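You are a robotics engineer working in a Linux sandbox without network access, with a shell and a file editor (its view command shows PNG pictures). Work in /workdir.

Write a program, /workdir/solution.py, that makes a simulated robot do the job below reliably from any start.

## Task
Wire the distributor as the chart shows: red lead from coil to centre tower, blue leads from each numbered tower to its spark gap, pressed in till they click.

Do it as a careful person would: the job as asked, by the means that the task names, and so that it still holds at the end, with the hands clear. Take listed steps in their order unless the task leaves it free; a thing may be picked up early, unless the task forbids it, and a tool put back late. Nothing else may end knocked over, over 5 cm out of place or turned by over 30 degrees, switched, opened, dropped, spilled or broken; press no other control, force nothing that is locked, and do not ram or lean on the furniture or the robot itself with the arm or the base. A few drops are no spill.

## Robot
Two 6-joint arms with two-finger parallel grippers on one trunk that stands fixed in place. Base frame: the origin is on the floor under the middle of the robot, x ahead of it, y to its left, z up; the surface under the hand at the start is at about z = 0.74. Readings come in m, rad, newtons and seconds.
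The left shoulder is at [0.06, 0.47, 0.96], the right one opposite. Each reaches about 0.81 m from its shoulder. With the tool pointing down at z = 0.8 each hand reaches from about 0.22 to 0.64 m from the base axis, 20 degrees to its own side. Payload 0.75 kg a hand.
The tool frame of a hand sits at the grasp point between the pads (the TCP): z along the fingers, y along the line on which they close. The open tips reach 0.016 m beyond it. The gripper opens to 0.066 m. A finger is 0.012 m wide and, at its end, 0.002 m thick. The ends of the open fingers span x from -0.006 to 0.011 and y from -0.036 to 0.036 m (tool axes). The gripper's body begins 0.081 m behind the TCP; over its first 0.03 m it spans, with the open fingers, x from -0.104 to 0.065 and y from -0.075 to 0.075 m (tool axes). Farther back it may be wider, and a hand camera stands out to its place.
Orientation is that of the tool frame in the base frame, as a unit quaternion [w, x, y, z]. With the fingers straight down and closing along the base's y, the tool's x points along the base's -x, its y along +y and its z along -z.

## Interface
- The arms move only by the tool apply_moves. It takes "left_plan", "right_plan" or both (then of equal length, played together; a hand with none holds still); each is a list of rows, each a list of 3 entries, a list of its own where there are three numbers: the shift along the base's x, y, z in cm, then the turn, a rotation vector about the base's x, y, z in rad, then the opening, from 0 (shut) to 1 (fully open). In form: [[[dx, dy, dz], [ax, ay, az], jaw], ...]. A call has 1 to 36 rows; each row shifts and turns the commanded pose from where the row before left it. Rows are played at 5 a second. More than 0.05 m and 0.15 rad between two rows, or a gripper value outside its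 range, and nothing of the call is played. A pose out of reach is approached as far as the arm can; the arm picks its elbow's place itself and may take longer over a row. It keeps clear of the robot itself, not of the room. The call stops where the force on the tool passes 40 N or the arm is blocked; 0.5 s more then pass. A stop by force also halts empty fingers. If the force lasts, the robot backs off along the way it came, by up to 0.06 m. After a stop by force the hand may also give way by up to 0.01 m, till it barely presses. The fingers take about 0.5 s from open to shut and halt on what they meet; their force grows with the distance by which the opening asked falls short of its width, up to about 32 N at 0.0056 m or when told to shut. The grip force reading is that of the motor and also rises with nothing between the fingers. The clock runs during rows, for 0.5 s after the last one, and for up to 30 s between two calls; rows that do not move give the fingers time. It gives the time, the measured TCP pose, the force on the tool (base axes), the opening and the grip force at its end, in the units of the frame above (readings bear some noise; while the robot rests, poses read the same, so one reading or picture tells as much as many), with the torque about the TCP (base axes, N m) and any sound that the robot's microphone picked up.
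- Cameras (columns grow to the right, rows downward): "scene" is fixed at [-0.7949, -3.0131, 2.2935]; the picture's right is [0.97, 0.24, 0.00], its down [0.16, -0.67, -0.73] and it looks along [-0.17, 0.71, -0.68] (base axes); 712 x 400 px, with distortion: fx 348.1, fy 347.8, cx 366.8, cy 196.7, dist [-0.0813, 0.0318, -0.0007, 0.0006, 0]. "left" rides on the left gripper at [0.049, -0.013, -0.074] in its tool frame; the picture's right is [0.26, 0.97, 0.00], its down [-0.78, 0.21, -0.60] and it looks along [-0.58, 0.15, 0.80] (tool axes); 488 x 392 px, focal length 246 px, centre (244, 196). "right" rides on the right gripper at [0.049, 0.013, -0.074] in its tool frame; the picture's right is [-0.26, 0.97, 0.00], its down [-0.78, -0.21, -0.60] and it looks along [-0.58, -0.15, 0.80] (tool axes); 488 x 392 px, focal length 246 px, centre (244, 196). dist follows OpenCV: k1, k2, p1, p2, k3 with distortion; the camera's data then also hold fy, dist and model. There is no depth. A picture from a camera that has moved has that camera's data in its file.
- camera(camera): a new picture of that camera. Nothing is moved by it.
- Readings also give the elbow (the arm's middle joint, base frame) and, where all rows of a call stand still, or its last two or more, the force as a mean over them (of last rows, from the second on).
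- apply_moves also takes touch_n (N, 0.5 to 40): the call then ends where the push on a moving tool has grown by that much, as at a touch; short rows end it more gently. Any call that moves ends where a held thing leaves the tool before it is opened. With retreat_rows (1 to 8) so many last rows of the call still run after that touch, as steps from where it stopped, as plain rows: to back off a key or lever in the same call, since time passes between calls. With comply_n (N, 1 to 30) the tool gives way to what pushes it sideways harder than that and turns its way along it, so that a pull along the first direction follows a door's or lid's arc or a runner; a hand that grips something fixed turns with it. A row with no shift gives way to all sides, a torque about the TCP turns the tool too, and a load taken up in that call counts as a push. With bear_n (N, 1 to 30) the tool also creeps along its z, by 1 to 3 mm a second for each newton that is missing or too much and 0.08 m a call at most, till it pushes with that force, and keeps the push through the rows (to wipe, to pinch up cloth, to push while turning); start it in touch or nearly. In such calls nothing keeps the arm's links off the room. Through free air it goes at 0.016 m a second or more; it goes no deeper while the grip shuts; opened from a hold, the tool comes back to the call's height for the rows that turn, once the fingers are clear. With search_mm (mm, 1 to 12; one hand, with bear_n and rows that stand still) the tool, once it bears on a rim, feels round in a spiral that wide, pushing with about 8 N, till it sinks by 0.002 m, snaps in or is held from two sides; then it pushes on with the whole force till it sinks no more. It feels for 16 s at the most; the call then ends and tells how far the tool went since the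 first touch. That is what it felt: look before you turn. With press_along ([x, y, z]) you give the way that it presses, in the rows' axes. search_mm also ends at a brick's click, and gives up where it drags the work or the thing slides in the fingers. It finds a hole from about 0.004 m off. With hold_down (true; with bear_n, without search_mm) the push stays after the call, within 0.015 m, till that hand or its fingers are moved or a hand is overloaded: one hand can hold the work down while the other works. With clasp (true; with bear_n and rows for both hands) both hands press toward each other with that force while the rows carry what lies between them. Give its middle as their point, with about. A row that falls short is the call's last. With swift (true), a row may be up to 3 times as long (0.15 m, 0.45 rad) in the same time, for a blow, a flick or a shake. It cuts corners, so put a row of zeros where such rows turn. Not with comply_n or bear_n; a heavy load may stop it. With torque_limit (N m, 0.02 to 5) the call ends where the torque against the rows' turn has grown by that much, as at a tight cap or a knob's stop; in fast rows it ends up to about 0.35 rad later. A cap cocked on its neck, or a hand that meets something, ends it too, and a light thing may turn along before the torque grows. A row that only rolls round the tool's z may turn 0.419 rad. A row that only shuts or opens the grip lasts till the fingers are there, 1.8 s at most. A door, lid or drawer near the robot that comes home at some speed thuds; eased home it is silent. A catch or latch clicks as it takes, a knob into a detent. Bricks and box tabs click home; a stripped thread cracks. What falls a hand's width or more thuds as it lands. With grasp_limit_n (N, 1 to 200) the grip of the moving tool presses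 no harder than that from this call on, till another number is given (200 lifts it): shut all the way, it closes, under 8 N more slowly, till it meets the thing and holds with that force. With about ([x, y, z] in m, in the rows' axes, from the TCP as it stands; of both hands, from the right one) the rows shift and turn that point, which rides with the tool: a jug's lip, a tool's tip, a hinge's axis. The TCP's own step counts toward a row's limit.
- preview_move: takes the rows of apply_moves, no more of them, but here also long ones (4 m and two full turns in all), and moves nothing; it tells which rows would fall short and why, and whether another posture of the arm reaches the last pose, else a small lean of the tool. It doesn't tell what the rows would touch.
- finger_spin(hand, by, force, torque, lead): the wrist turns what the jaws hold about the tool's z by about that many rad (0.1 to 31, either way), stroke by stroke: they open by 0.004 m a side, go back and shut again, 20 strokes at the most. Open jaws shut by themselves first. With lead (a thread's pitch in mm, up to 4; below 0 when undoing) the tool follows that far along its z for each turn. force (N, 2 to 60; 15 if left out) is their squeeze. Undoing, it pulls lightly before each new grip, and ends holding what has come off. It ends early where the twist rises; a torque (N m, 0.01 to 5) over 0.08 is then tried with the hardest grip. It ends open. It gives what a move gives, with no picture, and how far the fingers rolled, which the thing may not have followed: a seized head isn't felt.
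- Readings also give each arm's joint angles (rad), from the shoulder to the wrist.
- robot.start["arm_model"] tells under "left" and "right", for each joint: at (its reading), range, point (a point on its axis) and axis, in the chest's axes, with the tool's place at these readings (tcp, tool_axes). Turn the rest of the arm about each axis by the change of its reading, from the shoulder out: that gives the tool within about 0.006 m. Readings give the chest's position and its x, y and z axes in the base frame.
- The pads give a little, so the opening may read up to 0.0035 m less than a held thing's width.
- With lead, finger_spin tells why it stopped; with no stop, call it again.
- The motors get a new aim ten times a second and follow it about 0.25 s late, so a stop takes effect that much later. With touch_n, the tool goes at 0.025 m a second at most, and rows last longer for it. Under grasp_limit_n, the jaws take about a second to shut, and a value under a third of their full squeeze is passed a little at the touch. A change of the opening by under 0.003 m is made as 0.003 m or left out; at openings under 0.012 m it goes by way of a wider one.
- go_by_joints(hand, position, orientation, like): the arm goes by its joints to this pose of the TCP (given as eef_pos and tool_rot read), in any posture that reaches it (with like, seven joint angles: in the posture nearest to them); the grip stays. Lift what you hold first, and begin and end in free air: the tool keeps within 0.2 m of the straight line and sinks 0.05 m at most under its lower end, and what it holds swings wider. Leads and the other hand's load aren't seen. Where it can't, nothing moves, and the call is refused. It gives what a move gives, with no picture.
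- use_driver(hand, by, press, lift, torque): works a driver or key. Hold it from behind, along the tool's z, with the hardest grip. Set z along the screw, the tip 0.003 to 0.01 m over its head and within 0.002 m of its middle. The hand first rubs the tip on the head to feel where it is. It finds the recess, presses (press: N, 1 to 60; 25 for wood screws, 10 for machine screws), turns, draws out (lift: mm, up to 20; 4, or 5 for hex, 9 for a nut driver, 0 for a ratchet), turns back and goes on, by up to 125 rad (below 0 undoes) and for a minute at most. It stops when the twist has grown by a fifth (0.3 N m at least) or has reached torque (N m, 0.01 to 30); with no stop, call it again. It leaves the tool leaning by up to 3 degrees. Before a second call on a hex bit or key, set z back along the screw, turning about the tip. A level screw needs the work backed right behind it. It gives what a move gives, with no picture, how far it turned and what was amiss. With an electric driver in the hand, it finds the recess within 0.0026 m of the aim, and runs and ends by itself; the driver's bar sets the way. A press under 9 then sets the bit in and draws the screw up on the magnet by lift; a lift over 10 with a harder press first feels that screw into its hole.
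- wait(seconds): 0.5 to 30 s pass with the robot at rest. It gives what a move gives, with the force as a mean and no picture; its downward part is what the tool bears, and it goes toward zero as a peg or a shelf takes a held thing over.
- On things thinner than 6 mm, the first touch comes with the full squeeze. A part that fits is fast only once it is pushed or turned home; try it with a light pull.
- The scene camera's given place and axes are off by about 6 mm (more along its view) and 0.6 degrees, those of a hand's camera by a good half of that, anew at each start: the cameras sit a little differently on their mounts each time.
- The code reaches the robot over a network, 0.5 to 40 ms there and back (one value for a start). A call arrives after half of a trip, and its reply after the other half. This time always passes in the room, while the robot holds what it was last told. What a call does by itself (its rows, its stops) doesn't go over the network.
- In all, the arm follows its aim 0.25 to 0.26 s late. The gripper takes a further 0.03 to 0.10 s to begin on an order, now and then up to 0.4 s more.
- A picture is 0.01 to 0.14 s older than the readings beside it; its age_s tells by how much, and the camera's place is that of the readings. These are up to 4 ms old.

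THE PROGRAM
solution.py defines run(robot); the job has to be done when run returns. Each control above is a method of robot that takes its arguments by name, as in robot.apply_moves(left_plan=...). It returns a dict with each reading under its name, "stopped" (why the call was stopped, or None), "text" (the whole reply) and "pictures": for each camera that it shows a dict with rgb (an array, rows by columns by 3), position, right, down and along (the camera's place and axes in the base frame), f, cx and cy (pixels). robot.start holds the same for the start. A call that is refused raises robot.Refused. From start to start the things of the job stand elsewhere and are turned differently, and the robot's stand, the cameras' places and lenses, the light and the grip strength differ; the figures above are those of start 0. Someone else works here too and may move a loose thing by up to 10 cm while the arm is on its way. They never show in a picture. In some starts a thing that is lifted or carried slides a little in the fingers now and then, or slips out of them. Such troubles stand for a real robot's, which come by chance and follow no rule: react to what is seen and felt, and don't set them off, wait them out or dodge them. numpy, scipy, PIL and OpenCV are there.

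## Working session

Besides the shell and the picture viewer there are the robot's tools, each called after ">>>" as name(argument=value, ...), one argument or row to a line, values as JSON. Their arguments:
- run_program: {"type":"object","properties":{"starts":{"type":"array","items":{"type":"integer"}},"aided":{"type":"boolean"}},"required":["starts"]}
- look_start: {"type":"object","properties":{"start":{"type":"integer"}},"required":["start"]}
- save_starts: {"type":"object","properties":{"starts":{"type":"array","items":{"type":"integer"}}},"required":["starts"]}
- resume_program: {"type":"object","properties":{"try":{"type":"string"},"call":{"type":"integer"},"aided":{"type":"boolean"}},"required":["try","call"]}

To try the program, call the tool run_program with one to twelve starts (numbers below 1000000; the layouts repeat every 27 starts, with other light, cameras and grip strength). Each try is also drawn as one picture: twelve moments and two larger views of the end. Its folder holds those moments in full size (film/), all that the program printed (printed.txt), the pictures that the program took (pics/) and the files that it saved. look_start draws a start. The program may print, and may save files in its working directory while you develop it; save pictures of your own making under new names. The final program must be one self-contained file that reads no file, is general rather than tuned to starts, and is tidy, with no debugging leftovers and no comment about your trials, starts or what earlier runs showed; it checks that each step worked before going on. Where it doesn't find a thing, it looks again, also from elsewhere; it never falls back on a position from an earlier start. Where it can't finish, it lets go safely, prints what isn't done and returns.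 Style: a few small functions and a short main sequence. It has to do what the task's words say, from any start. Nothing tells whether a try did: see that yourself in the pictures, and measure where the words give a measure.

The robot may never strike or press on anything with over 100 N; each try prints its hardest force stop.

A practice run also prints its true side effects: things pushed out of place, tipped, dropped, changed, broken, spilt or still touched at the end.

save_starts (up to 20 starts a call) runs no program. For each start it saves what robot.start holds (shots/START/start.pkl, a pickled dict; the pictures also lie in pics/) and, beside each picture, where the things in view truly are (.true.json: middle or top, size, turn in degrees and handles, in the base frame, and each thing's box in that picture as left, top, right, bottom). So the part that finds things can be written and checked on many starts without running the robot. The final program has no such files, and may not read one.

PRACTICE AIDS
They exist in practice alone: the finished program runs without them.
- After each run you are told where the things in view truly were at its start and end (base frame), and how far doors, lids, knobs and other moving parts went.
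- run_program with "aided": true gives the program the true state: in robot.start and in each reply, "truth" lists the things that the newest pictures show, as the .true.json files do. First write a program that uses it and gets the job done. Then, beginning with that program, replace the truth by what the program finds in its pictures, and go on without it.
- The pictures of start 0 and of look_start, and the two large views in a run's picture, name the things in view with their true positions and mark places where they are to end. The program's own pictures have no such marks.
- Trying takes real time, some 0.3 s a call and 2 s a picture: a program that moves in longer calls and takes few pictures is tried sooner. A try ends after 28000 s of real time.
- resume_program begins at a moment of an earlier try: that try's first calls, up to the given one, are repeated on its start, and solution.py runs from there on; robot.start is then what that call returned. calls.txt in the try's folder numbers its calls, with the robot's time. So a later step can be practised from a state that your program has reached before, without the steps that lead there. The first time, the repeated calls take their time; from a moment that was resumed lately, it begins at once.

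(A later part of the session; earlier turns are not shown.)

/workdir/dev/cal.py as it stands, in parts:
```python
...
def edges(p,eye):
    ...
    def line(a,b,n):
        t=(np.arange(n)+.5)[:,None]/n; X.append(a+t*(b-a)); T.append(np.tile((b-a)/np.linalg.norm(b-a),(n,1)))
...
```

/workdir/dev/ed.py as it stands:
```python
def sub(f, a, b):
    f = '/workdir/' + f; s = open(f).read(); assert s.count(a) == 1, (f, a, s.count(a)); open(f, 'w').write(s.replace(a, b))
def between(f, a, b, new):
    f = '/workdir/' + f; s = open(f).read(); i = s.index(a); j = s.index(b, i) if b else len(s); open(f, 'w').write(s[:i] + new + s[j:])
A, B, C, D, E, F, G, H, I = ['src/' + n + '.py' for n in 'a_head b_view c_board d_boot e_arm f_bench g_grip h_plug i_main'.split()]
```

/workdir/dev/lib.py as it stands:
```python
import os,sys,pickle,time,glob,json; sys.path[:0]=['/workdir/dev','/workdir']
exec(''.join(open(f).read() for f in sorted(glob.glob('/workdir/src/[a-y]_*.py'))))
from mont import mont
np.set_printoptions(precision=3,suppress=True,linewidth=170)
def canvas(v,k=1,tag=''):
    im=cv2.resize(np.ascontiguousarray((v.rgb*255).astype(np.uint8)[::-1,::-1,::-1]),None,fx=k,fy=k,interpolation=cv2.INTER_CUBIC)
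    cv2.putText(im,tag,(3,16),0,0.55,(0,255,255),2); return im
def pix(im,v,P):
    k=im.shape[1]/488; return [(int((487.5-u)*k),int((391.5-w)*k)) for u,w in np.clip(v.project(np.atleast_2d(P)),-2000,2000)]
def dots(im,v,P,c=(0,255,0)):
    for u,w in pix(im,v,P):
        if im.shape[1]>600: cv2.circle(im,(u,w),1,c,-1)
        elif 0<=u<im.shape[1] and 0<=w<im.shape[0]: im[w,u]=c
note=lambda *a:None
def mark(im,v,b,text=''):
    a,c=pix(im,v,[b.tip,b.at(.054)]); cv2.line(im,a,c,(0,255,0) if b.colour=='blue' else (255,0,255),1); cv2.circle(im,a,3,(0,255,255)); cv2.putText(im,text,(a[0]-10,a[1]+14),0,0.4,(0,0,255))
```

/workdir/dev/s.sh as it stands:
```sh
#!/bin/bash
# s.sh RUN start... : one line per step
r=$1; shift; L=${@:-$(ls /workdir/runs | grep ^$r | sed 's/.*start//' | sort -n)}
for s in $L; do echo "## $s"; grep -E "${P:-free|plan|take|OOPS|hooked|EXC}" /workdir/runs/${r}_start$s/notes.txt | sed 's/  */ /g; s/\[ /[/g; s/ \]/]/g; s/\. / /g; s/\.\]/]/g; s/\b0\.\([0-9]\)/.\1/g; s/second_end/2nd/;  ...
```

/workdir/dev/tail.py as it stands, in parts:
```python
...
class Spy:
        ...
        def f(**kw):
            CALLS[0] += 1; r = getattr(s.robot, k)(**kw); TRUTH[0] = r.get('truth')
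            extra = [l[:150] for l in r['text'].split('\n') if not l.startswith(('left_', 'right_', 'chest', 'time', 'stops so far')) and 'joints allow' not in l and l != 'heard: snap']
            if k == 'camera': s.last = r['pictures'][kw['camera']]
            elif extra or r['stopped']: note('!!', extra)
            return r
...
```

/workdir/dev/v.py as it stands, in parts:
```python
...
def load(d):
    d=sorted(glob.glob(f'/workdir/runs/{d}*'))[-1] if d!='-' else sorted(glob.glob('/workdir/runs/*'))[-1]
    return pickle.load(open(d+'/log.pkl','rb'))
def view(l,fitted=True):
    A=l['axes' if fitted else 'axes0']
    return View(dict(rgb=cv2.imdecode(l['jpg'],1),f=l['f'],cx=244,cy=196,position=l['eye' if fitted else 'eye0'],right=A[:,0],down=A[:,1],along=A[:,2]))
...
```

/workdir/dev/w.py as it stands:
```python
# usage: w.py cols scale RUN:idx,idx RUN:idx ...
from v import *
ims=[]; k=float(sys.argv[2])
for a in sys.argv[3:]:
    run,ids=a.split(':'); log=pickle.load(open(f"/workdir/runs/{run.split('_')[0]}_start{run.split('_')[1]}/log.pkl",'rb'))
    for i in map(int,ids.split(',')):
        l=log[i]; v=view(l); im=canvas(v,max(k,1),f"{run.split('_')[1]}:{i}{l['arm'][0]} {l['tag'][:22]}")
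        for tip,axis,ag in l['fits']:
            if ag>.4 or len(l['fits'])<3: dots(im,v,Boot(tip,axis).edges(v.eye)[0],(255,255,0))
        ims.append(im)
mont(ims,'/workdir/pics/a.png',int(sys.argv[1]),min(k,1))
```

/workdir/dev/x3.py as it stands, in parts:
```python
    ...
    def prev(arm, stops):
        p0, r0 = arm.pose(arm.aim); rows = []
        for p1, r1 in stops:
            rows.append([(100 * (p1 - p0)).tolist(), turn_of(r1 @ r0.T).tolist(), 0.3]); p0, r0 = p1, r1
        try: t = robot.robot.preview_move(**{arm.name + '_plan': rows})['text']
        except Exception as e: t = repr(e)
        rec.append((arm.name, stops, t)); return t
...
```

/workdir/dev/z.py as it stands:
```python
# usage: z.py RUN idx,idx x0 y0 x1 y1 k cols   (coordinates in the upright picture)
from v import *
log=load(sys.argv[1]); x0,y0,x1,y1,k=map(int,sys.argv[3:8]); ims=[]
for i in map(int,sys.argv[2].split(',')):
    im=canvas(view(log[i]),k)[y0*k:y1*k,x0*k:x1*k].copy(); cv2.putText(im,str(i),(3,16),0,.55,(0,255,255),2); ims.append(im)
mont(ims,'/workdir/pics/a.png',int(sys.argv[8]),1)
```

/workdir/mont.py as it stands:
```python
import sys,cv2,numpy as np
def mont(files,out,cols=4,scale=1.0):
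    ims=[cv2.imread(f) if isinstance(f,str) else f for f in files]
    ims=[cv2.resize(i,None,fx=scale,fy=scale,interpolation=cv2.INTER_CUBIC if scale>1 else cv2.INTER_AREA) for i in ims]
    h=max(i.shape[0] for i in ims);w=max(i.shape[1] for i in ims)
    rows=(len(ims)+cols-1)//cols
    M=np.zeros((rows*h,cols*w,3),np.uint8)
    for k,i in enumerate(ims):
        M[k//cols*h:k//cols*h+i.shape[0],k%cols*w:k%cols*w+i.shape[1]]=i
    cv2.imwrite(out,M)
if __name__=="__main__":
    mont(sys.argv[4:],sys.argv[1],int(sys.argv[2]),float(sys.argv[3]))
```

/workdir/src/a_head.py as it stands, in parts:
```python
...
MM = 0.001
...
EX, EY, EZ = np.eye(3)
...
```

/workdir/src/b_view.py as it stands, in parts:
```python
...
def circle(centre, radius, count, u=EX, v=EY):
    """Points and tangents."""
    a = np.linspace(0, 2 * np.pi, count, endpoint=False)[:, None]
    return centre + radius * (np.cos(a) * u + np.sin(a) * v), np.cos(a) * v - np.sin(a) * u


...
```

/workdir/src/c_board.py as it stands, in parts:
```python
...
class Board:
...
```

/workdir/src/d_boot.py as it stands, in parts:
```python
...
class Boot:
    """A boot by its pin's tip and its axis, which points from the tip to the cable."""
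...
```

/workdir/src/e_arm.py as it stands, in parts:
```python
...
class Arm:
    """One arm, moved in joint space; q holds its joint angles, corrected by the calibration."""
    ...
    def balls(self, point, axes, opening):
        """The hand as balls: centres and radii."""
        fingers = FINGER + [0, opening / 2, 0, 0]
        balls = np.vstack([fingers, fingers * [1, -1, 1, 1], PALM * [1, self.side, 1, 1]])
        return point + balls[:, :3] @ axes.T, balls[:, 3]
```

```bash
cd /workdir && cut -c1-330 runs/027_start4/notes.txt | head -20; cat > dev/t_hand.py <<'E'
from v import *
log=load('027'); shots=pickle.load(open('/workdir/runs/027_start4/shots.pkl','rb'))
class R: start=pickle.load(open('/workdir/shots/4/start.pkl','rb'))
arm=Arm(R,'left'); ims=[]
sel=[int(a) for a in sys.argv[1].split(',')] if len(sys.argv)>1 else range(len(shots))
for n in sel:
    i,pose,w=shots[n]; v=view(log[i]); k=float(sys.argv[2]) if len(sys.argv)>2 else 1; im=canvas(v,k,str(n))
    for c,r in zip(*arm.balls(*pose,w)):
        cv2.circle(im,pix(im,v,c)[0],int(k*v.f*r/((c-v.eye)@v.axes[:,2])),(0,255,0),1)
    ims.append(im)
mont(ims,'/workdir/pics/a.png',int(sys.argv[3]) if len(sys.argv)>3 else 3,1)
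E
cd dev && python t_hand.py
```

```text
c3 p-1   slack [2. 6. 9. 4. 4. 2.] [4. 8. 6. 1. 1. 4.]
c6 p-1   slack [ 2.  6. 10.  2.  4.  2.] [ 4.  5.  6. -6.  0.  3.]
c30 p8 down 0.05 left hand would fall short: row 2 (row 2: the arm would meet the robot's body; short by 0.155 m and 0.0 rad; no clear posture reaches the last pose from here)
c30 p8 down 0.12 left hand would fall short: row 2 (row 2: the arm would meet the robot's body; short by 0.155 m and 0.0 rad; no clear posture reaches the last pose from here)
c30 p8 down 0.14 left hand would fall short: row 2 (row 2: the arm would meet the robot's body; short by 0.155 m and 0.0 rad; no clear posture reaches the last pose from here)
c30 p8 down 0.16 left hand would fall short: row 2 (row 2: the arm would meet the robot's body; short by 0.155 m and 0.0 rad; no clear posture reaches the last pose from here)
c30 p8 down 0.18 left hand would fall short: row 2 (row 2: the arm would meet the robot's body; short by 0.155 m and 0.0 rad; no clear posture reaches the last pose from here)
c30 p8 down 0.20 left hand would fall short: row 2 (row 2: the arm would meet the robot's body; short by 0.097 m and 0.0 rad; no clear posture reaches the last pose from here; it does with the tool turned by [0.0, 0.524, 0.0] rad about the base axes)
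c30 p8 down 0.22 left hand would fall short: row 2 (row 2: the arm would meet the robot's body; short by 0.067 m and 0.0 rad; no clear posture reaches the last pose from here; it does with the tool turned by [0.0, 0.262, 0.0] rad about the base axes)
c30 p8 down 0.25 every row is in reach
c30 p8 down 0.28 every row is in reach
```

View /workdir/pics/a.png

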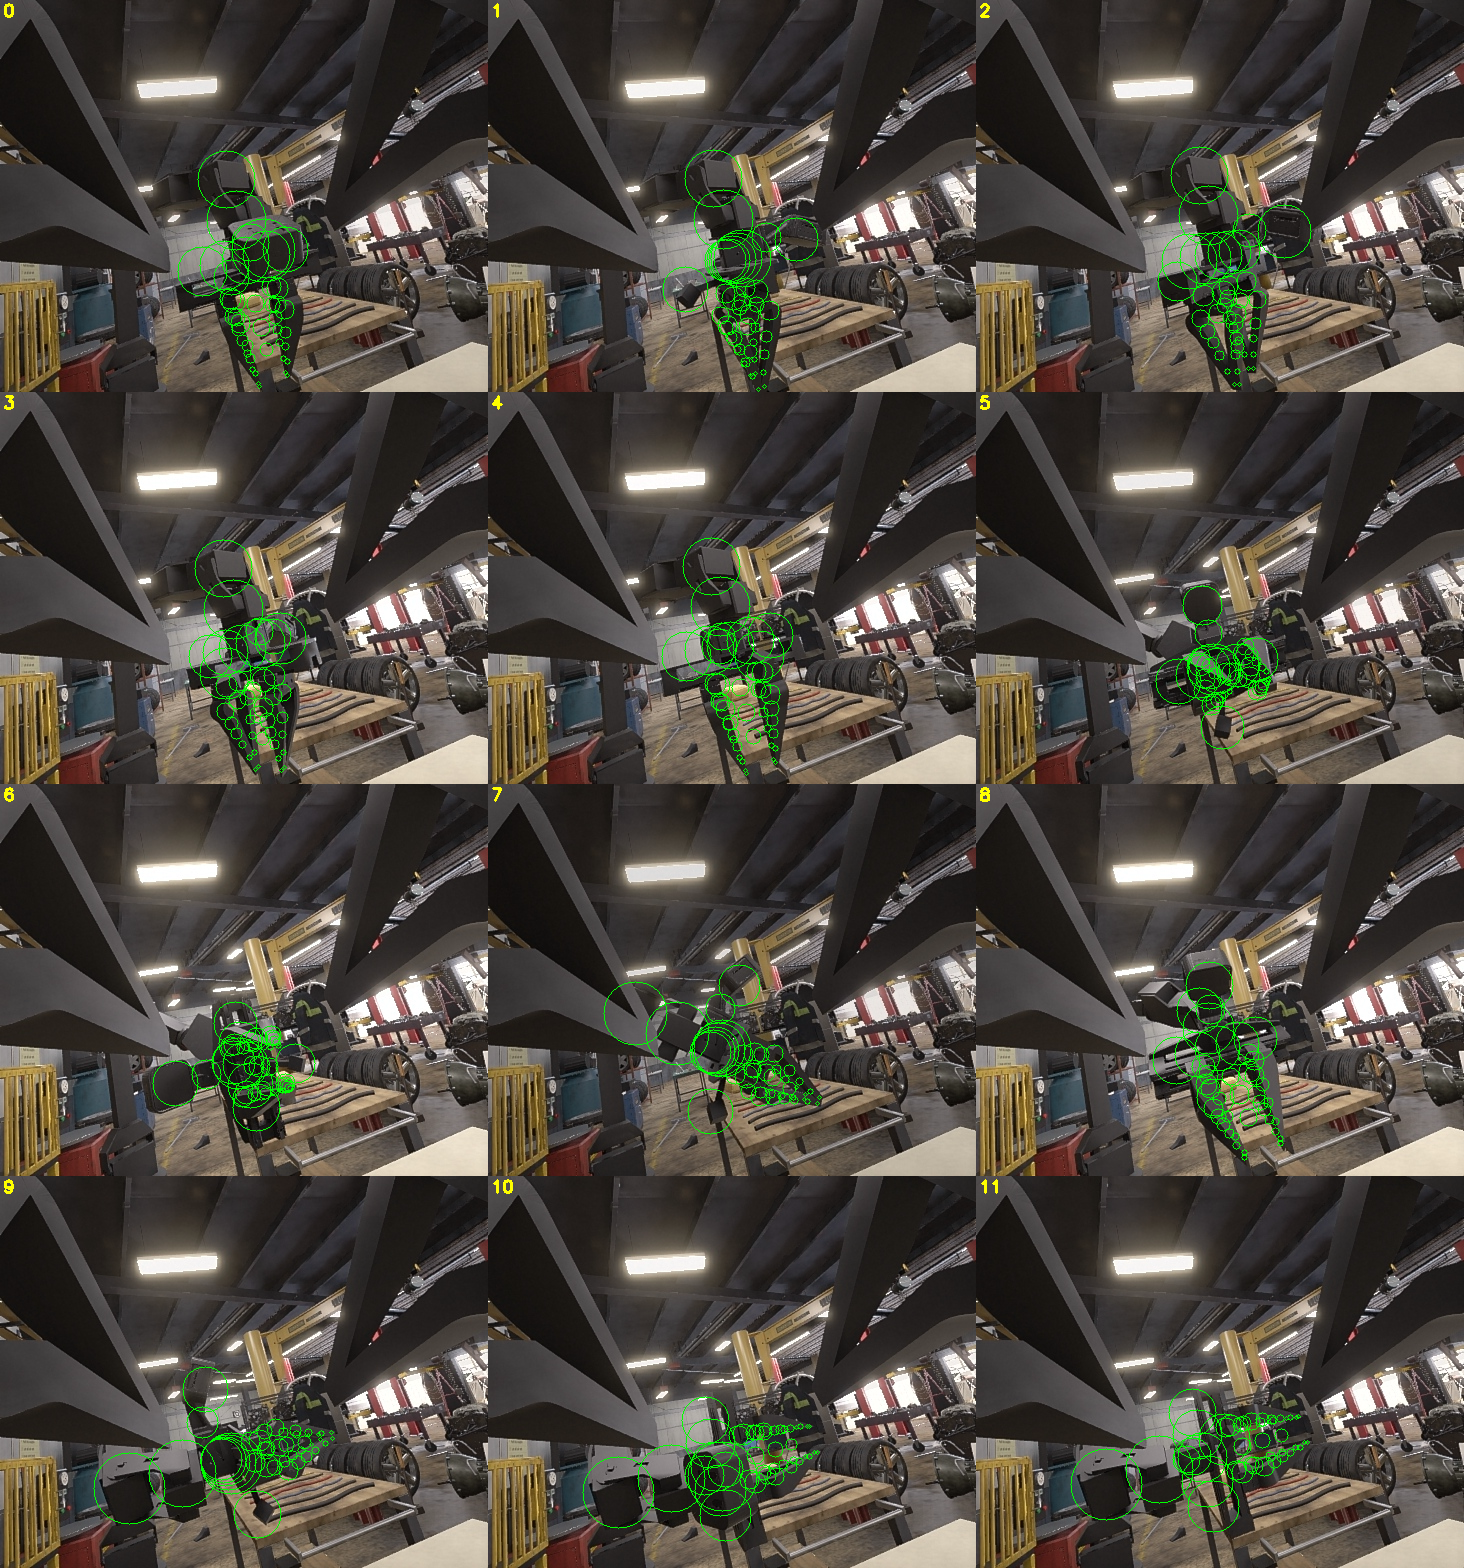

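```bash
cd /workdir/dev && cat > t_hand2.py <<'E'
from v import *
import itertools
log=load('027'); shots=pickle.load(open('/workdir/runs/027_start4/shots.pkl','rb'))
ims=[]; k=3
boxes=eval(sys.argv[2])
for n in map(int,sys.argv[1].split(',')):
    i,(p,A),w=shots[n]; v=view(log[i]); im=canvas(v,k); im=(255*(im/255.)**.6).astype(np.uint8)
    for lo,hi in boxes:
        c=np.array(list(itertools.product(*zip(lo,hi))))*MM
        for a,b in itertools.combinations(range(8),2):
            if bin(a^b).count('1')==1: cv2.line(im,*pix(im,v,p+c[[a,b]]@A.T),(0,255,0),1)
    for s in (1,-1):
        for x in (-6,11): cv2.circle(im,pix(im,v,p+A@np.array([x*MM,s*w/2,.016]))[0],2,(0,0,255),-1)
    u,vv=pix(im,v,p-.085*A[:,2])[0]; im=np.pad(im,((300,300),(300,300),(0,0)))[vv:vv+600,u:u+600].copy(); cv2.putText(im,str(n),(3,16),0,.6,(0,255,255),2)
    ims.append(im)
mont(ims,'/workdir/pics/a.png',3,0.8)
E
python t_hand2.py 0,4,1,9,6,11 "[((-20,-75,-135),(20,75,-81))]"
```

```text
(no output)
```

View /workdir/pics/a.png

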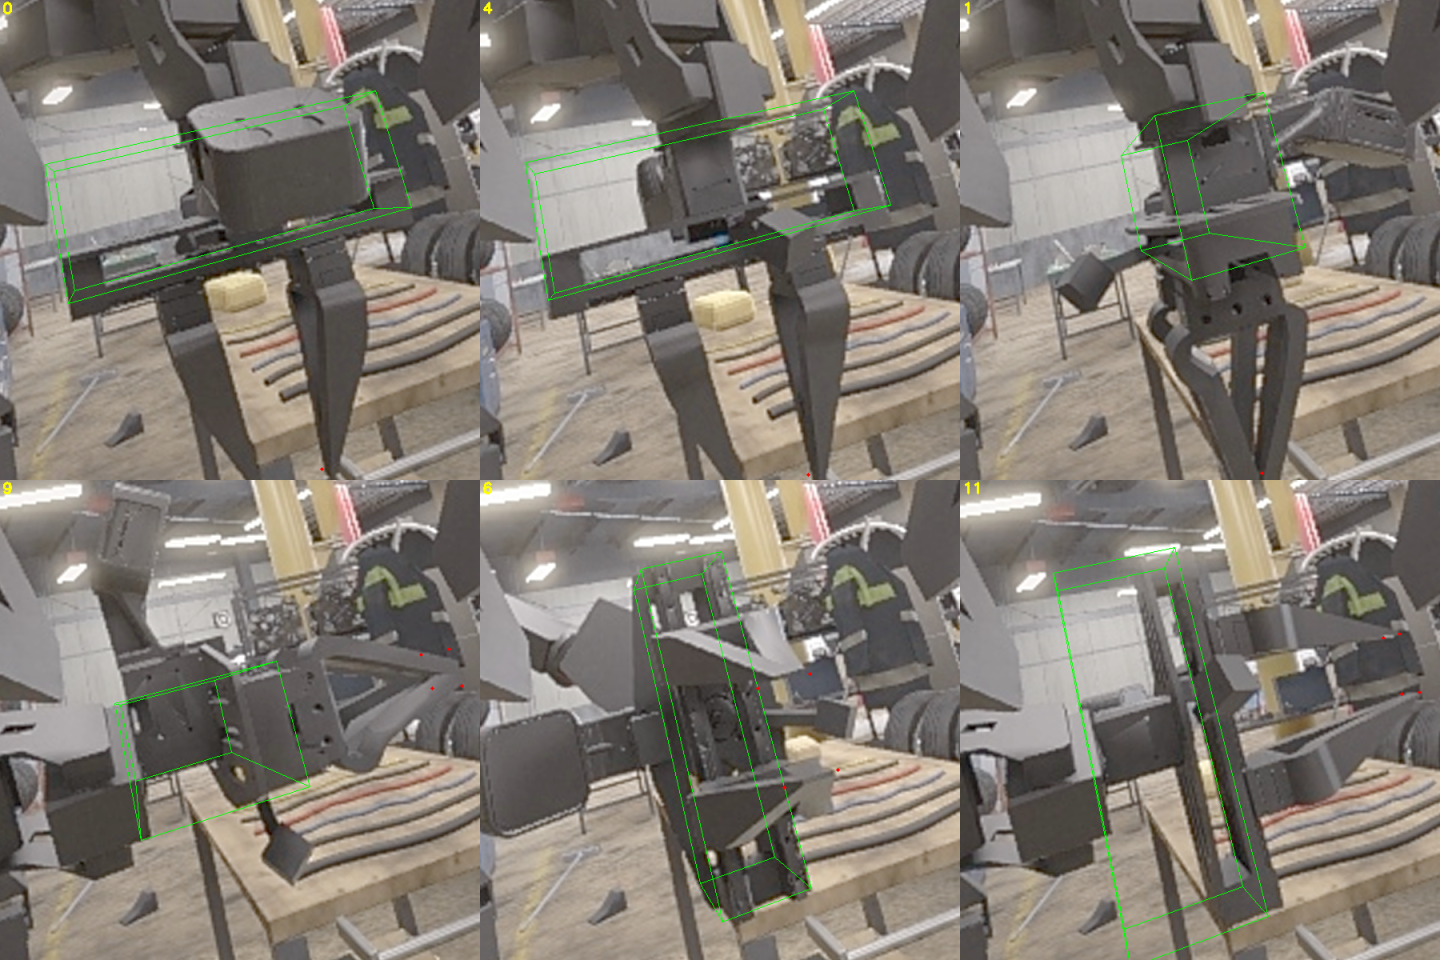

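```bash
cd /workdir/dev && python - <<'E'
from ed import *
between(E,'PALM = np.array','\n\n\nclass Arm','''PALM = np.array([*[(x, y, -89, 13) for x in (-9, 9) for y in np.linspace(-64, 64, 8)],
                 *[(x, y, -83, 6) for x in (-16, 16) for y in (-71, 71)],
                 (0, 0, -120, 26), (0, 0, -160, 33), (0, 0, -200, 35), (54, -13, -79, 14), (33, -9, -88, 8),
                 (-42, 0, -115, 18), (-80, 0, -112, 28), (3, 0, -14, 8), (0, 0, -36, 10), (0, 0, -60, 10)]) * MM''')
E
cat > t_stand.py <<'E'
from lib import *
import re
class R: start=pickle.load(open('/workdir/shots/4/start.pkl','rb'))
arms={n:Arm(R,n) for n in('left','right')}
rec=pickle.load(open('/workdir/runs/027_start4/prev.pkl','rb'))
from collections import defaultdict
out=defaultdict(list); ok=[]
for n,stops,t in rec:
    p,A=stops[-1]; m=re.search(r"row 2: the arm would meet the robot's body; short by ([0-9.]+) m",t)
    if 'row 1' in t: continue
    if m: p=p+float(m[1])*EZ
    elif 'every row' not in t: continue
    c,r=arms[n].balls(p,A,.02); d=np.linalg.norm(np.maximum(c[:,[0,2]]-[.17,.833],0),axis=1)-r; k=d.argmin()
    if m: out[str(((c[k]-p)@A/MM).round().astype(int)*[1,0,1])].append(int(d[k]*1e3))
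    else: ok.append(int(d[k]*1e3))
for k,v in out.items(): print(k,sorted(v))
print('ok',sorted(ok)[:20])
E
python t_stand.py
```

```text
[ 6  0 13] [2, 2, 3, 3, 3, 3, 3, 3, 4, 4, 4, 4, 4, 4, 4, 4, 4, 4, 4, 4, 4, 4, 4, 4, 5, 5, 5, 6, 6, 6, 6, 6, 6, 6, 6, 6, 6, 6, 6, 6, 6, 6, 6, 6, 6, 7, 7, 7, 7, 7, 7, 8, 8, 8, 8, 8, 9, 10, 10, 10, 11, 11, 12, 13, 15, 16, 17, 18, 18, 20, 22]
[ 19   0 -36] [3, 3, 17, 20, 33]
[ 54   0 -79] [-7, -4, -4, -4, -3, -3, -2, -2, -2, -2, -2, -1, -1, -1, -1, 0, 0, 0, 0, 0, 0, 0, 0, 0, 1, 1, 1, 1, 2, 2, 3, 4, 6, 7, 12, 13, 15, 20, 23, 29]
[ 16   0 -83] [0, 3, 3, 3, 4, 4, 5, 5, 5, 6, 6, 6, 8, 9, 27]
[ 23   0 -49] [17, 18, 37]
[ 0  0 13] [12]
[9 0 1] [12, 15, 16, 18, 21, 25]
[ 13   0 -13] [11, 12, 13]
[ 16   0 -25] [4, 7, 11, 31]
[   0    0 -200] [3]
[ -6   0 -14] [24, 29, 31]
[-16   0 -83] [5]
[-2  0  1] [28]
[   0    0 -120] [8, 16]
[   0    0 -160] [6, 7, 10, 11, 15, 16, 16]
[  9   0 -89] [6]
ok [6, 8, 9, 10, 11, 12, 14, 15, 15, 15, 15, 15, 18, 19, 21, 23, 30, 33, 36, 39]
```

```bash
cd /workdir/dev && cat >> t_stand.py <<'E'
print()
for n,stops,t in rec:
    p,A=stops[-1]; m=re.search(r"row 2: the arm would meet the robot's body; short by ([0-9.]+) m and ([0-9.]+)",t)
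    if 'row 1' in t or not m: continue
    p=p+float(m[1])*EZ
    c,r=arms[n].balls(p,A,.02); d=np.linalg.norm(np.maximum(c[:,[0,2]]-[.17,.833],0),axis=1)-r; k=d.argmin()
    if d[k]>.015: print(int(d[k]*1e3),c[k],m[1],m[2],((c[k]-p)@A/MM).round())
E
python t_stand.py | tail -32
```

```text
15 [0.101 0.159 0.851] 0.138 0.0 [ 6. 11. 13.]
27 [ 0.166 -0.269  0.866] 0.097 0.0 [ 16.  71. -83.]
17 [0.194 0.04  0.848] 0.079 0.0 [ 23.  19. -49.]
18 [ 0.108 -0.135  0.854] 0.142 0.0 [  6. -11.  13.]
33 [0.196 0.04  0.865] 0.12 0.0 [ 19. -17. -36.]
25 [ 0.197 -0.197  0.842] 0.116 0.0 [ 9. 13.  1.]
17 [0.189 0.049 0.839] 0.123 0.0 [  6. -11.  13.]
16 [ 0.186 -0.207  0.842] 0.127 0.0 [  6. -11.  13.]
31 [ 0.204 -0.054  0.846] 0.102 0.0 [ -6.  15. -14.]
29 [ 0.199 -0.157  0.852] 0.111 0.0 [ -6.  14. -14.]
28 [0.202 0.004 0.838] 0.108 0.0 [-2. 13.  1.]
15 [0.174 0.015 0.851] 0.132 0.0 [ 9. 13.  1.]
22 [0.194 0.137 0.84 ] 0.124 0.0 [  6. -11.  13.]
18 [0.185 0.099 0.849] 0.125 0.0 [  9. -13.   1.]
20 [ 0.062 -0.202  0.867] 0.142 0.0 [ 54.  13. -79.]
23 [0.205 0.216 0.845] 0.084 0.0 [ 54. -13. -79.]
16 [ 0.174 -0.141  0.882] 0.069 0.0 [   0.   -0. -160.]
24 [ 0.196 -0.008  0.846] 0.103 0.0 [ -6. -15. -14.]
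15 [ 0.136 -0.145  0.862] 0.131 0.0 [ 54.  13. -79.]
15 [ 0.164 -0.056  0.881] 0.078 0.0 [   0.   -0. -160.]
31 [0.205 0.218 0.847] 0.108 0.0 [ 16. -16. -25.]
16 [ 0.18  -0.001  0.85 ] 0.132 0.0 [ 9. 13.  1.]
29 [0.206 0.284 0.858] 0.101 0.0 [ 54. -13. -79.]
21 [ 0.186 -0.194  0.852] 0.127 0.0 [ 9. 13.  1.]
18 [0.103 0.044 0.854] 0.142 0.0 [  6. -11.  13.]
20 [ 0.192 -0.146  0.839] 0.122 0.0 [ 6. 11. 13.]
37 [ 0.216 -0.178  0.846] 0.075 0.0 [ 23.  19. -49.]
17 [ 0.189 -0.09   0.85 ] 0.089 0.0 [ 19.  17. -36.]
16 [ 0.182 -0.151  0.881] 0.051 0.0 [  -0.    0. -160.]
18 [0.197 0.193 0.843] 0.066 0.0 [ 23. -19. -49.]
20 [0.187 0.074 0.856] 0.108 0.0 [ 19. -18. -36.]
16 [ 0.206 -0.163  0.856] 0.047 0.0 [  -0.    0. -120.]
```

```bash
cd /workdir && N=16 W=120 dev/s.sh 026 7 6 19 3 1 14
```

```text
## 7
p18 free [29 43 127] [.31 .34 .89]
p18 plan coil -90 $3.41 [91 89 285] [.34 -.3 .89]
p35 OOPS no loose boot can be made out 2nd/find_loose/locate
p41 OOPS the left arm can't reach [.57 .19 1.17] 2nd/find_loose/locate/views/aim_at/travel
p47 OOPS the left arm can't reach [.58 .19 1.19] 2nd/find_loose/locate/views/aim_at/travel
p53 OOPS the left arm can't reach [.59 .2 1.21] 2nd/find_loose/locate/views/aim_at/travel
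p61 free [-7 64 -81] [-.09 .25 .96]
p61 plan gap 1 -65 $6.75 [-8 61 43] [.19 .19 .96]
p68 take l [-10 61 39] [.2 .08 .98] $5.03 h -55 -.05 38 28
p77 hooked .08 [8 -6.8 -6.6] (.30 -.18 .55)
p77 OOPS the left arm stop row 4 2nd/withdraw/go/move/follow/command
p78 OOPS the left arm stop row 6 park/travel/follow/command
p87 free [-5 63 -85] [-.1 .23 .97]
p87 plan tower 2 60 $10.10 [-32 64 70] [-.25 .03 .97]
p95 take l [-35 46 96] [-.24 .01 .97] $4.37 h -90 .01 38 28
p113 free [27 -67 -91] [.07 -.24 .97]
## 6
p18 free [6 -44 -29] [-.01 -.21 .98]
p18 plan coil -55 $1.12 [16 88 129] [-.18 -.11 .98]
p25 take l [14 92 128] [-.08 -.04 1] $.14 h 11 .08 38 28
p42 free [-4 66 -82] [-.04 .21 .98]
p42 plan gap 1 -35 $6.68 [-29 84 42] [.09 .19 .98]
p50 take l [-35 83 39] [.12 .11 .99] $4.12 h -66 .06 30 28
p93 OOPS the boot did not snap into the tower 1 2nd/plug/push_home
p94 !! (left hand out of reach, approached as far as the arm can: row 1 (row 1: the arm can't take that pose from this p
p94 !! (left hand out of reach, approached as far as the arm can: row 1 (row 1: the arm can't take that pose from this p
p97 OOPS the left arm stop row 19 2nd/find_loose/locate/views/aim_at/travel/go/move/follow/command
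p99 take l [-26 76 38] [.05 .22 .97] $7.12 h -67 .18 38 28
p109 hooked .11 [18.3 -15.1 -18.1] (1.23 -.47 1.64)
p109 OOPS the left arm stop row 4 2nd/withdraw/go/move/follow/command
p120 free [19 -15 92] [.36 -.92 -.16]
p120 plan gap 2 45 $9.06 [-40 -22 184] [.91 -.39 -.16]
p133 OOPS no loose boot can be made out 2nd/find_loose/locate
## 19
p17 free [0 75 -56] [-.05 .03 1]
p17 plan coil -110 $3.93 [119 92 102] [.04 .04 1]
p25 take l [125 93 98] [.03 .03 1] $1.98 h -73 .02 38 28
p48 free [17 -19 62] [-.39 .27 -.88]
p48 plan gap 1 10 $18.98 [-44 13 154] [-.43 .19 -.88]
p48 OOPS the left arm stop row 10 1st/put_down/go/move/follow/command
p51 OOPS the left arm stop row 6 1st/fetch/pick_up/go/move/follow/command
p54 OOPS the left arm stop row 7 1st/fetch/pick_up/go/move/follow/command
p59 OOPS the boot is not where it was expected 1st/fetch/pick_up/refind
p68 free [30 56 -97] [.11 .14 .98]
p68 plan tower 2 65 $7.65 [-13 87 58] [-.09 .16 .98]
p77 take r [-19 91 78] [-.17 .19 .97] $.20 h -6 .19 38 28
p94 free [1 -62 -84] [-.02 -.23 .97]
p94 plan gap 3 80 $2.83 [-3 -88 44] [.23 -.06 .97]
p101 take r [-3 -93 41] [.18 -.03 .98] $.65 h 95 .05 38 28
p118 free [20 60 -95] [-.07 .21 .98]
## 3
p18 free [20 -7 -14] [-.08 -.3 .95]
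p18 plan coil -89 $15.61 [41 98 144] [-.3 .07 .95]
p18 OOPS the lead hangs awkwardly from this boot 1st
p26 free [4 63 -60] [-.04 .07 1]
p26 plan coil -94 $4.11 [111 108 98] [.07 .03 1]
p33 take l [112 112 93] [.09 .01 1] $1.50 h -79 -.01 38 28
p37 OOPS the boot sits badly in the fingers 2nd/take_loose/shut_on
p40 take l [112 111 93] [.1 .01 1] $4.56 h -79 -.01 38 28
p50 OOPS there is no boot between the fingers 2nd/plug/push_home/pin_offset/measure_held
p53 take l [123 171 81] [.05 .22 .97] $.80 h -43 .11 38 28
p76 free [-3 66 -83] [-.06 .26 .96]
p76 plan gap 1 -39 $5.99 [-24 80 41] [.11 .24 .96]
p83 take l [-33 80 39] [.14 .11 .98] $3.96 h -25 -.08 30 28
p101 free [-2 70 -90] [-.09 .24 .97]
p101 plan tower 2 66 $10.52 [-40 65 65] [-.26 .01 .97]
p116 take r [-52 13 83] [-.16 -.01 .99] $2.49 h 119 -.08 38 28
## 1
p17 free [5 -44 -31] [-.03 -.2 .98]
p17 plan coil -60 $1.37 [13 92 127] [-.19 -.07 .98]
p31 take l [11 96 121] [-.07 -.06 1] $.13 h 11 .08 38 28
p44 OOPS the boot is not where it was expected 1st/fetch/pick_up/refind
p58 !! (left hand out of reach, approached as far as the arm can: row 10 (row 10: the arm can't take that pose from this
p62 free [0 63 -81] [0 .2 .98] False
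p62 plan gap 1 -30 $6.37 [-32 83 43] [.1 .17 .98]
p62 EXC Refused('row 1 steps farther than a row can; nothing moved') (wire 1st plug feel_slack command f call _answer) 5
## 14
p18 free [9 -45 -34] [-.04 -.19 .98]
p18 plan coil -60 $1.20 [14 88 124] [-.18 -.06 .98]
p26 take l [10 97 125] [-.12 -.03 .99] $.17 h 11 .12 38 28
p42 OOPS the left arm stop row 8 1st/fetch/pick_up/go/move/follow/command
p50 free [1 -69 -81] [-.08 -.22 .97]
p50 plan gap 1 -25 $14.49 [-92 -35 79] [-.16 -.17 .97]
p62 take l [-107 -31 27] [.01 -.24 .97] $14.32 h -2 -.02 30 28
p66 OOPS there is no boot between the fingers 2nd/take_loose/shut_on/measure_held
p66 EXC Refused('row 1 steps farther than a row can; nothing moved') (wire back_out relax command f call _answer) 54
```

```bash
cd /workdir/dev && python -c "import mujoco" 2>&1 | tail -1; python w.py 3 1 026_7:10,16,17 026_19:39,45,47 026_6:116,118,119
```

```text
(no output)
```

View /workdir/pics/a.png

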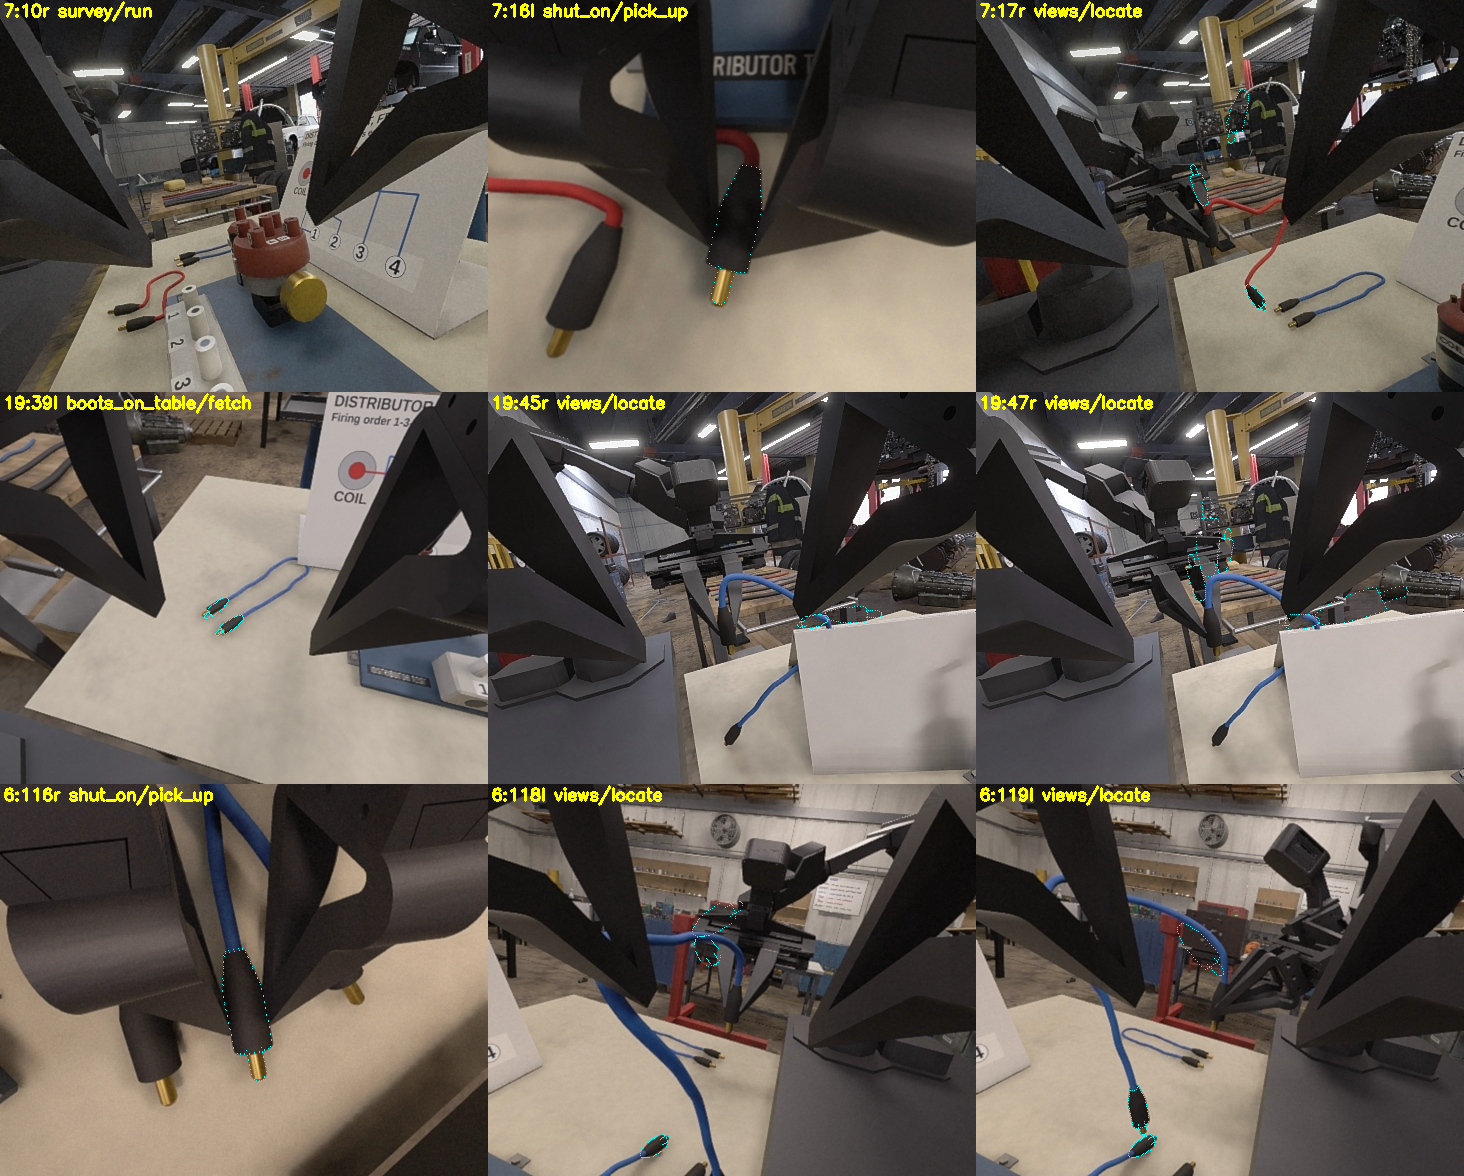

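```bash
cd /workdir && python - <<'E'
import json,cv2,numpy as np
from mont import mont
ims=[]
for s in range(27):
    th=[]
    for c in ('scene','left','right'): th+=json.load(open(f'shots/{s}/pics/000_{c}.true.json'))['things']
    ch=[t for t in th if t['name']=='wiring chart']
    if not ch: print(s,'no chart'); continue
    ch=ch[0]; cx,cy=ch['centre'][:2]; near=set()
    for t in th:
        if 'corners' in t:
            for c in t['corners']:
                if c[0]>cx-.097-.02 and abs(c[1]-cy)<.21+.03: near.add((t['name'][:3],round(c[0]-cx+.097,3),round(c[1]-cy,3),c[2]))
    print(s,ch['centre'],ch['yaw'],ch['tilt'],sorted(near))
im=cv2.imread('shots/19/pics/000_scene.png'); b=[t for t in json.load(open('shots/19/pics/000_scene.true.json'))['things'] if t['name']=='wiring chart'][0]['box']
cv2.imwrite('pics/b.png',cv2.resize(im[max(b[1]-30,0):b[3]+40,max(b[0]-50,0):b[2]+50],None,fx=4,fy=4,interpolation=cv2.INTER_CUBIC))
E
cd dev; python z.py 026_19 11,12,39,40 100 40 400 280 2 2 2>&1 | tail -1;  python z.py 026_start19 11,12,39,40 100 40 400 280 2 2
```

```text
0 [0.699, 0.027, 0.873] -79.0 0 []
1 [0.706, 0.064, 0.873] -90.0 0 []
2 [0.629, -0.031, 0.873] -92.0 0 [('blu', -0.01, -0.103, 0.744)]
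3 [0.675, 0.045, 0.873] -86.0 0 [('blu', -0.008, 0.228, 0.743)]
4 no chart
5 no chart
6 [0.675, -0.009, 0.873] -89.0 0 []
7 no chart
8 [0.76, 0.007, 0.873] -96.0 0 []
9 no chart
10 [0.674, 0.231, 0.874] -98.0 1 [('blu', 0.021, 0.167, 0.745), ('blu', 0.024, 0.195, 0.745)]
11 [0.682, -0.029, 0.873] -82.0 0 []
12 no chart
13 [0.637, 0.113, 0.873] -73.0 0 []
14 [0.656, 0.142, 0.873] -79.0 0 []
15 [0.689, 0.138, 0.873] -89.0 0 []
16 [0.701, 0.06, 0.873] -109.0 0 []
17 [0.704, 0.07, 0.873] -87.0 0 []
18 [0.647, -0.023, 0.873] -71.0 0 []
19 [0.664, 0.006, 0.874] -86.0 1 [('blu', -0.003, 0.21, 0.752)]
20 [0.729, 0.023, 0.873] -82.0 0 []
21 no chart
22 no chart
23 [0.703, -0.076, 0.873] -93.0 0 []
24 [0.678, -0.135, 0.873] -100.0 0 []
25 no chart
26 [0.632, -0.028, 0.873] -102.0 0 []
IndexError: list index out of range
```

View /workdir/pics/a.png

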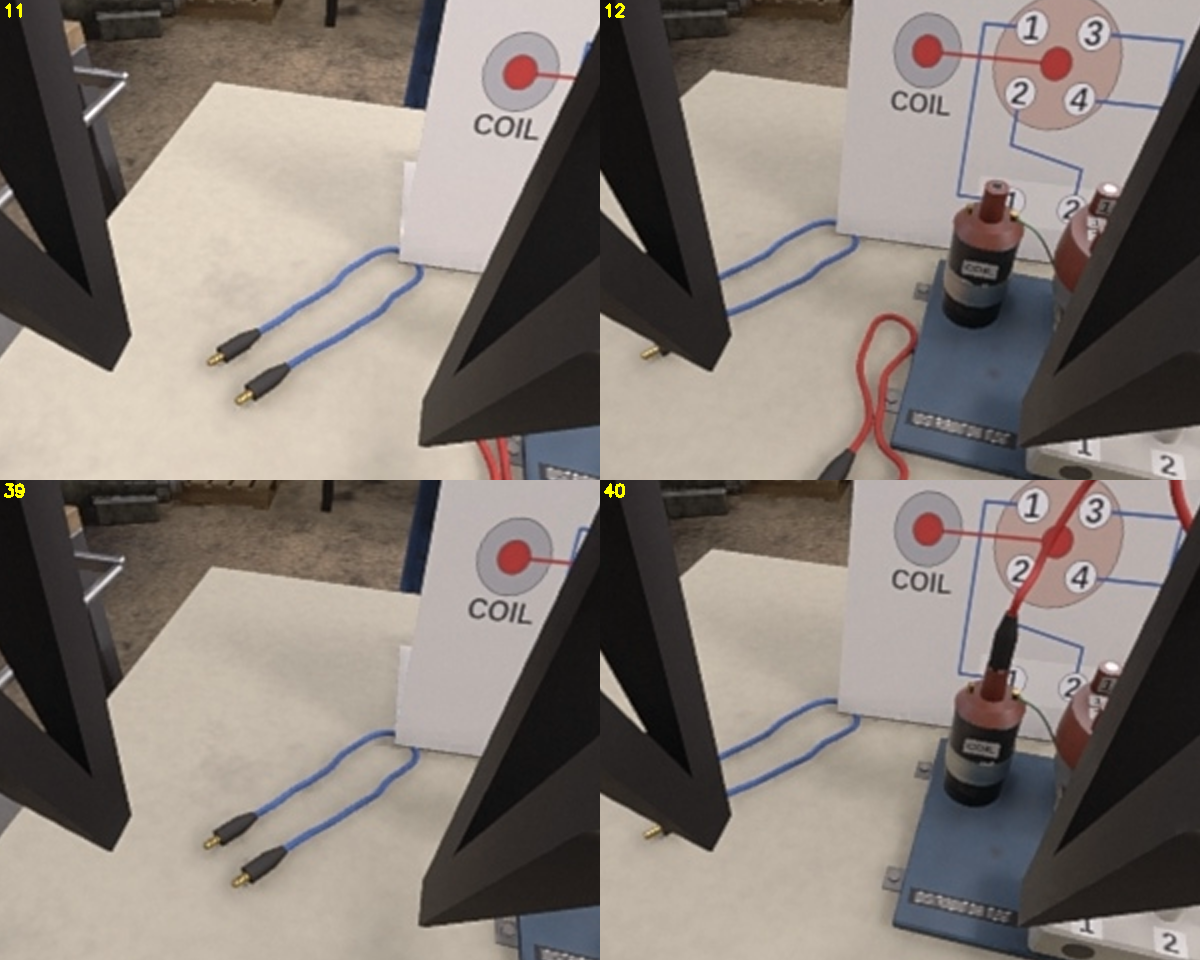

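```bash
cd /workdir && f(){ awk -v a=$2 -v b=$3 '{p=substr($2,2)+0; if(p>=a&&p<=b) print}' runs/$1/notes.txt | sed 's/  */ /g; s/\[ /[/g; s/ \]/]/g; s/^c[0-9]* //' | cut -c1-110; }; f 026_start3 33 50; echo; f 026_start6 53 76
```

```text
p33 seen ((1.70 0.95) (1.04 0.65) (0.83 0.52) (0.78 0.52)) pairs (3.24 -3.51 -4.16)
p33 take l [112. 112. 93.] [0.09 0.01 1.] cost 1.50 h -79 -0.01 38 28
p34 refound [112. 111. 93.] [0.09 -0. 1.] 0.97
p35 refound [112. 110. 92.] [0.1 -0.02 0.99] 0.97
p36 refound [109. 107. 107.] [0.11 -0.03 0.99] 0.88
p37 held [-5.8 -1.6 4.7] [-0.776 0.033 -0.63] 16.00
p37 OOPS the boot sits badly in the fingers second_end/take_loose/shut_on
p38 observed
p38 ===== 0 1 308.20
p39 seen ((1.68 0.91) (0.87 0.45) (0.85 0.49) (0.73 0.47)) pairs ()
p40 seen ((1.77 0.97) (0.99 0.62) (0.71 0.39) (0.69 0.39) (0.78 0.50)) pairs (3.39 -0.09 -1.76)
p40 take l [112. 111. 93.] [0.1 0.01 1.] cost 4.56 h -79 -0.01 38 28
p41 refound [111. 110. 91.] [0.11 -0.01 0.99] 0.97
p42 refound [111. 110. 91.] [0.11 -0.01 0.99] 0.96
p43 refound [112. 109. 91.] [0.1 -0.01 1.] 0.93
p44 held [-2.8 -1.8 7.1] [-0.789 0.019 -0.614] 16.00
p44 way 9 -5.39
p44 slack [4. 16. 7. 2. 2. 3.] [3. 25. 5. -5. 3. 2.]
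p45 entry centre tower cost 0.20 h -4 w -4
p45 force [-2.9 5.6 0.5]
p46 off [-0.8 3.6 7.4] [0.1 -0.6] 162 0.43
p47 off [-0.8 -0.7 4.3] [-0.2 -0.5] 169 0.44
p47 lowered
p48 off [2.3 -1.5 -7.6] [0.9 -2.] 183 0.54
p48 press 2/6 -0/3 5/0 10/4 11/1 17/3 19/2 24/4 27/3 31/4 32/2 36/8 33/2 35/1 35/1 34/2
p49 off [-1.8 0.2 -12.8] [1.6 -1.2] 196 0.61
p49 higher 2.10
p49 press -1/0 -0/2 1/1 0/1 2/2 4/2 9/1 15/3 18/2 22/1 25/4 29/1 33/3 37/3 37/2 37/1
p50 OOPS there is no boot between the fingers second_end/plug/push_home/pin_offset/measure_held

p53 refound [-35. 82. 39.] [0.1 0.14 0.98] 0.74
p54 held [1.9 0.4 7.7] [-0.867 -0.001 -0.498] 15.80
p54 slack [1. 11. 7. 7. 8. 6.] [-0. 16. 9. 13. -1. -14.]
p55 entry tower 1 cost 2.81 h -30 w -30
p55 force [-2.2 2.4 0.7]
p56 off [2.6 0.5 8.7] [-0.8 -0.2] 50 0.54
p57 off [2.7 1.8 4.5] [-0.9 -0.3] 63 0.55
p58 off [-0.3 -0.2 3.2] [-1.2 -0.1] 73 0.58
p58 lowered
p59 off [-2.1 0.7 -0.1] [-2.3 -0.3] 80 0.60
p60 off [-0.3 -0.9 0.2] [-3.6 -0.7] 69 0.70
p61 off [-0.2 -1.3 0.2] [-3.3 -0.5] 68 0.67
p62 off [-0.2 -1.4 0.2] [-3.4 -0.5] 67 0.66
p63 off [-0.6 -1.4 0.3] [-3. -0.6] 68 0.63
p64 off [-0.2 -1.5 0.1] [-2.8 -0.5] 69 0.60
p65 off [-0.3 -1.6 0.2] [-2.2 -0.8] 69 0.62
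p66 off [-0.5 -0.9 0.2] [-1.9 -1.] 71 0.61
p67 off [-0.6 -0.4 0.2] [-2.3 -1.] 70 0.61
p68 off [-2.4 1.4 1.] [-1.6 -1.] 72 0.63
p69 off [-2.3 1. 0.7] [-1.7 -1.] 73 0.66
p70 off [-0.6 1.5 0.3] [-2.6 -1.1] 66 0.65
p71 off [-0.5 1.2 0.2] [-3.2 -0.8] 69 0.66
p72 off [-0.3 1.6 0.1] [-4. -0.5] 70 0.64
p73 off [-0.2 1.5 0.] [-4.7 -0.3] 71 0.67
p73 lowered
p74 off [0.5 0.9 -0.1] [-5.3 0.] 73 0.70
p75 off [0.8 0.6 -0.] [-5.7 -0.2] 72 0.73
p76 off [0.6 0.2 0.1] [-5.2 -0.4] 73 0.64
```

```bash
cd /workdir/dev && cat > z2.py <<'E'
# usage: z2.py cols k half RUN:idx,idx ... : crops round the best fit's tip, with overlays
from v import *
ims=[]; k=int(sys.argv[2]); h=int(sys.argv[3])*k
for a in sys.argv[4:]:
    run,ids=a.split(':'); log=pickle.load(open(f"/workdir/runs/{run.split('_')[0]}_start{run.split('_')[1]}/log.pkl",'rb'))
    for i in map(int,ids.split(',')):
        l=log[i]; v=view(l); im=canvas(v,k); u,w=244*k,230*k
        if not np.allclose(l['eye'],l['eye0']): dots(im,v,Board(*l['board']).edges(v)[0])
        if l['fits']:
            tip,axis,ag=max(l['fits'],key=lambda f:f[2]); dots(im,v,Boot(tip,axis).edges(v.eye)[0],(255,255,0)); u,w=pix(im,v,tip+.01*axis)[0]
        im=np.pad(im,((h,h),(h,h),(0,0)))[w:w+2*h,u:u+2*h].copy(); cv2.putText(im,f'{run}:{i}',(3,16),0,.55,(0,255,255),2); ims.append(im)
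mont(ims,'/workdir/pics/a.png',int(sys.argv[1]),1)
E
python z2.py 3 2 110 026_6:58,64,76 026_3:48,49,50
```

```text
(no output)
```

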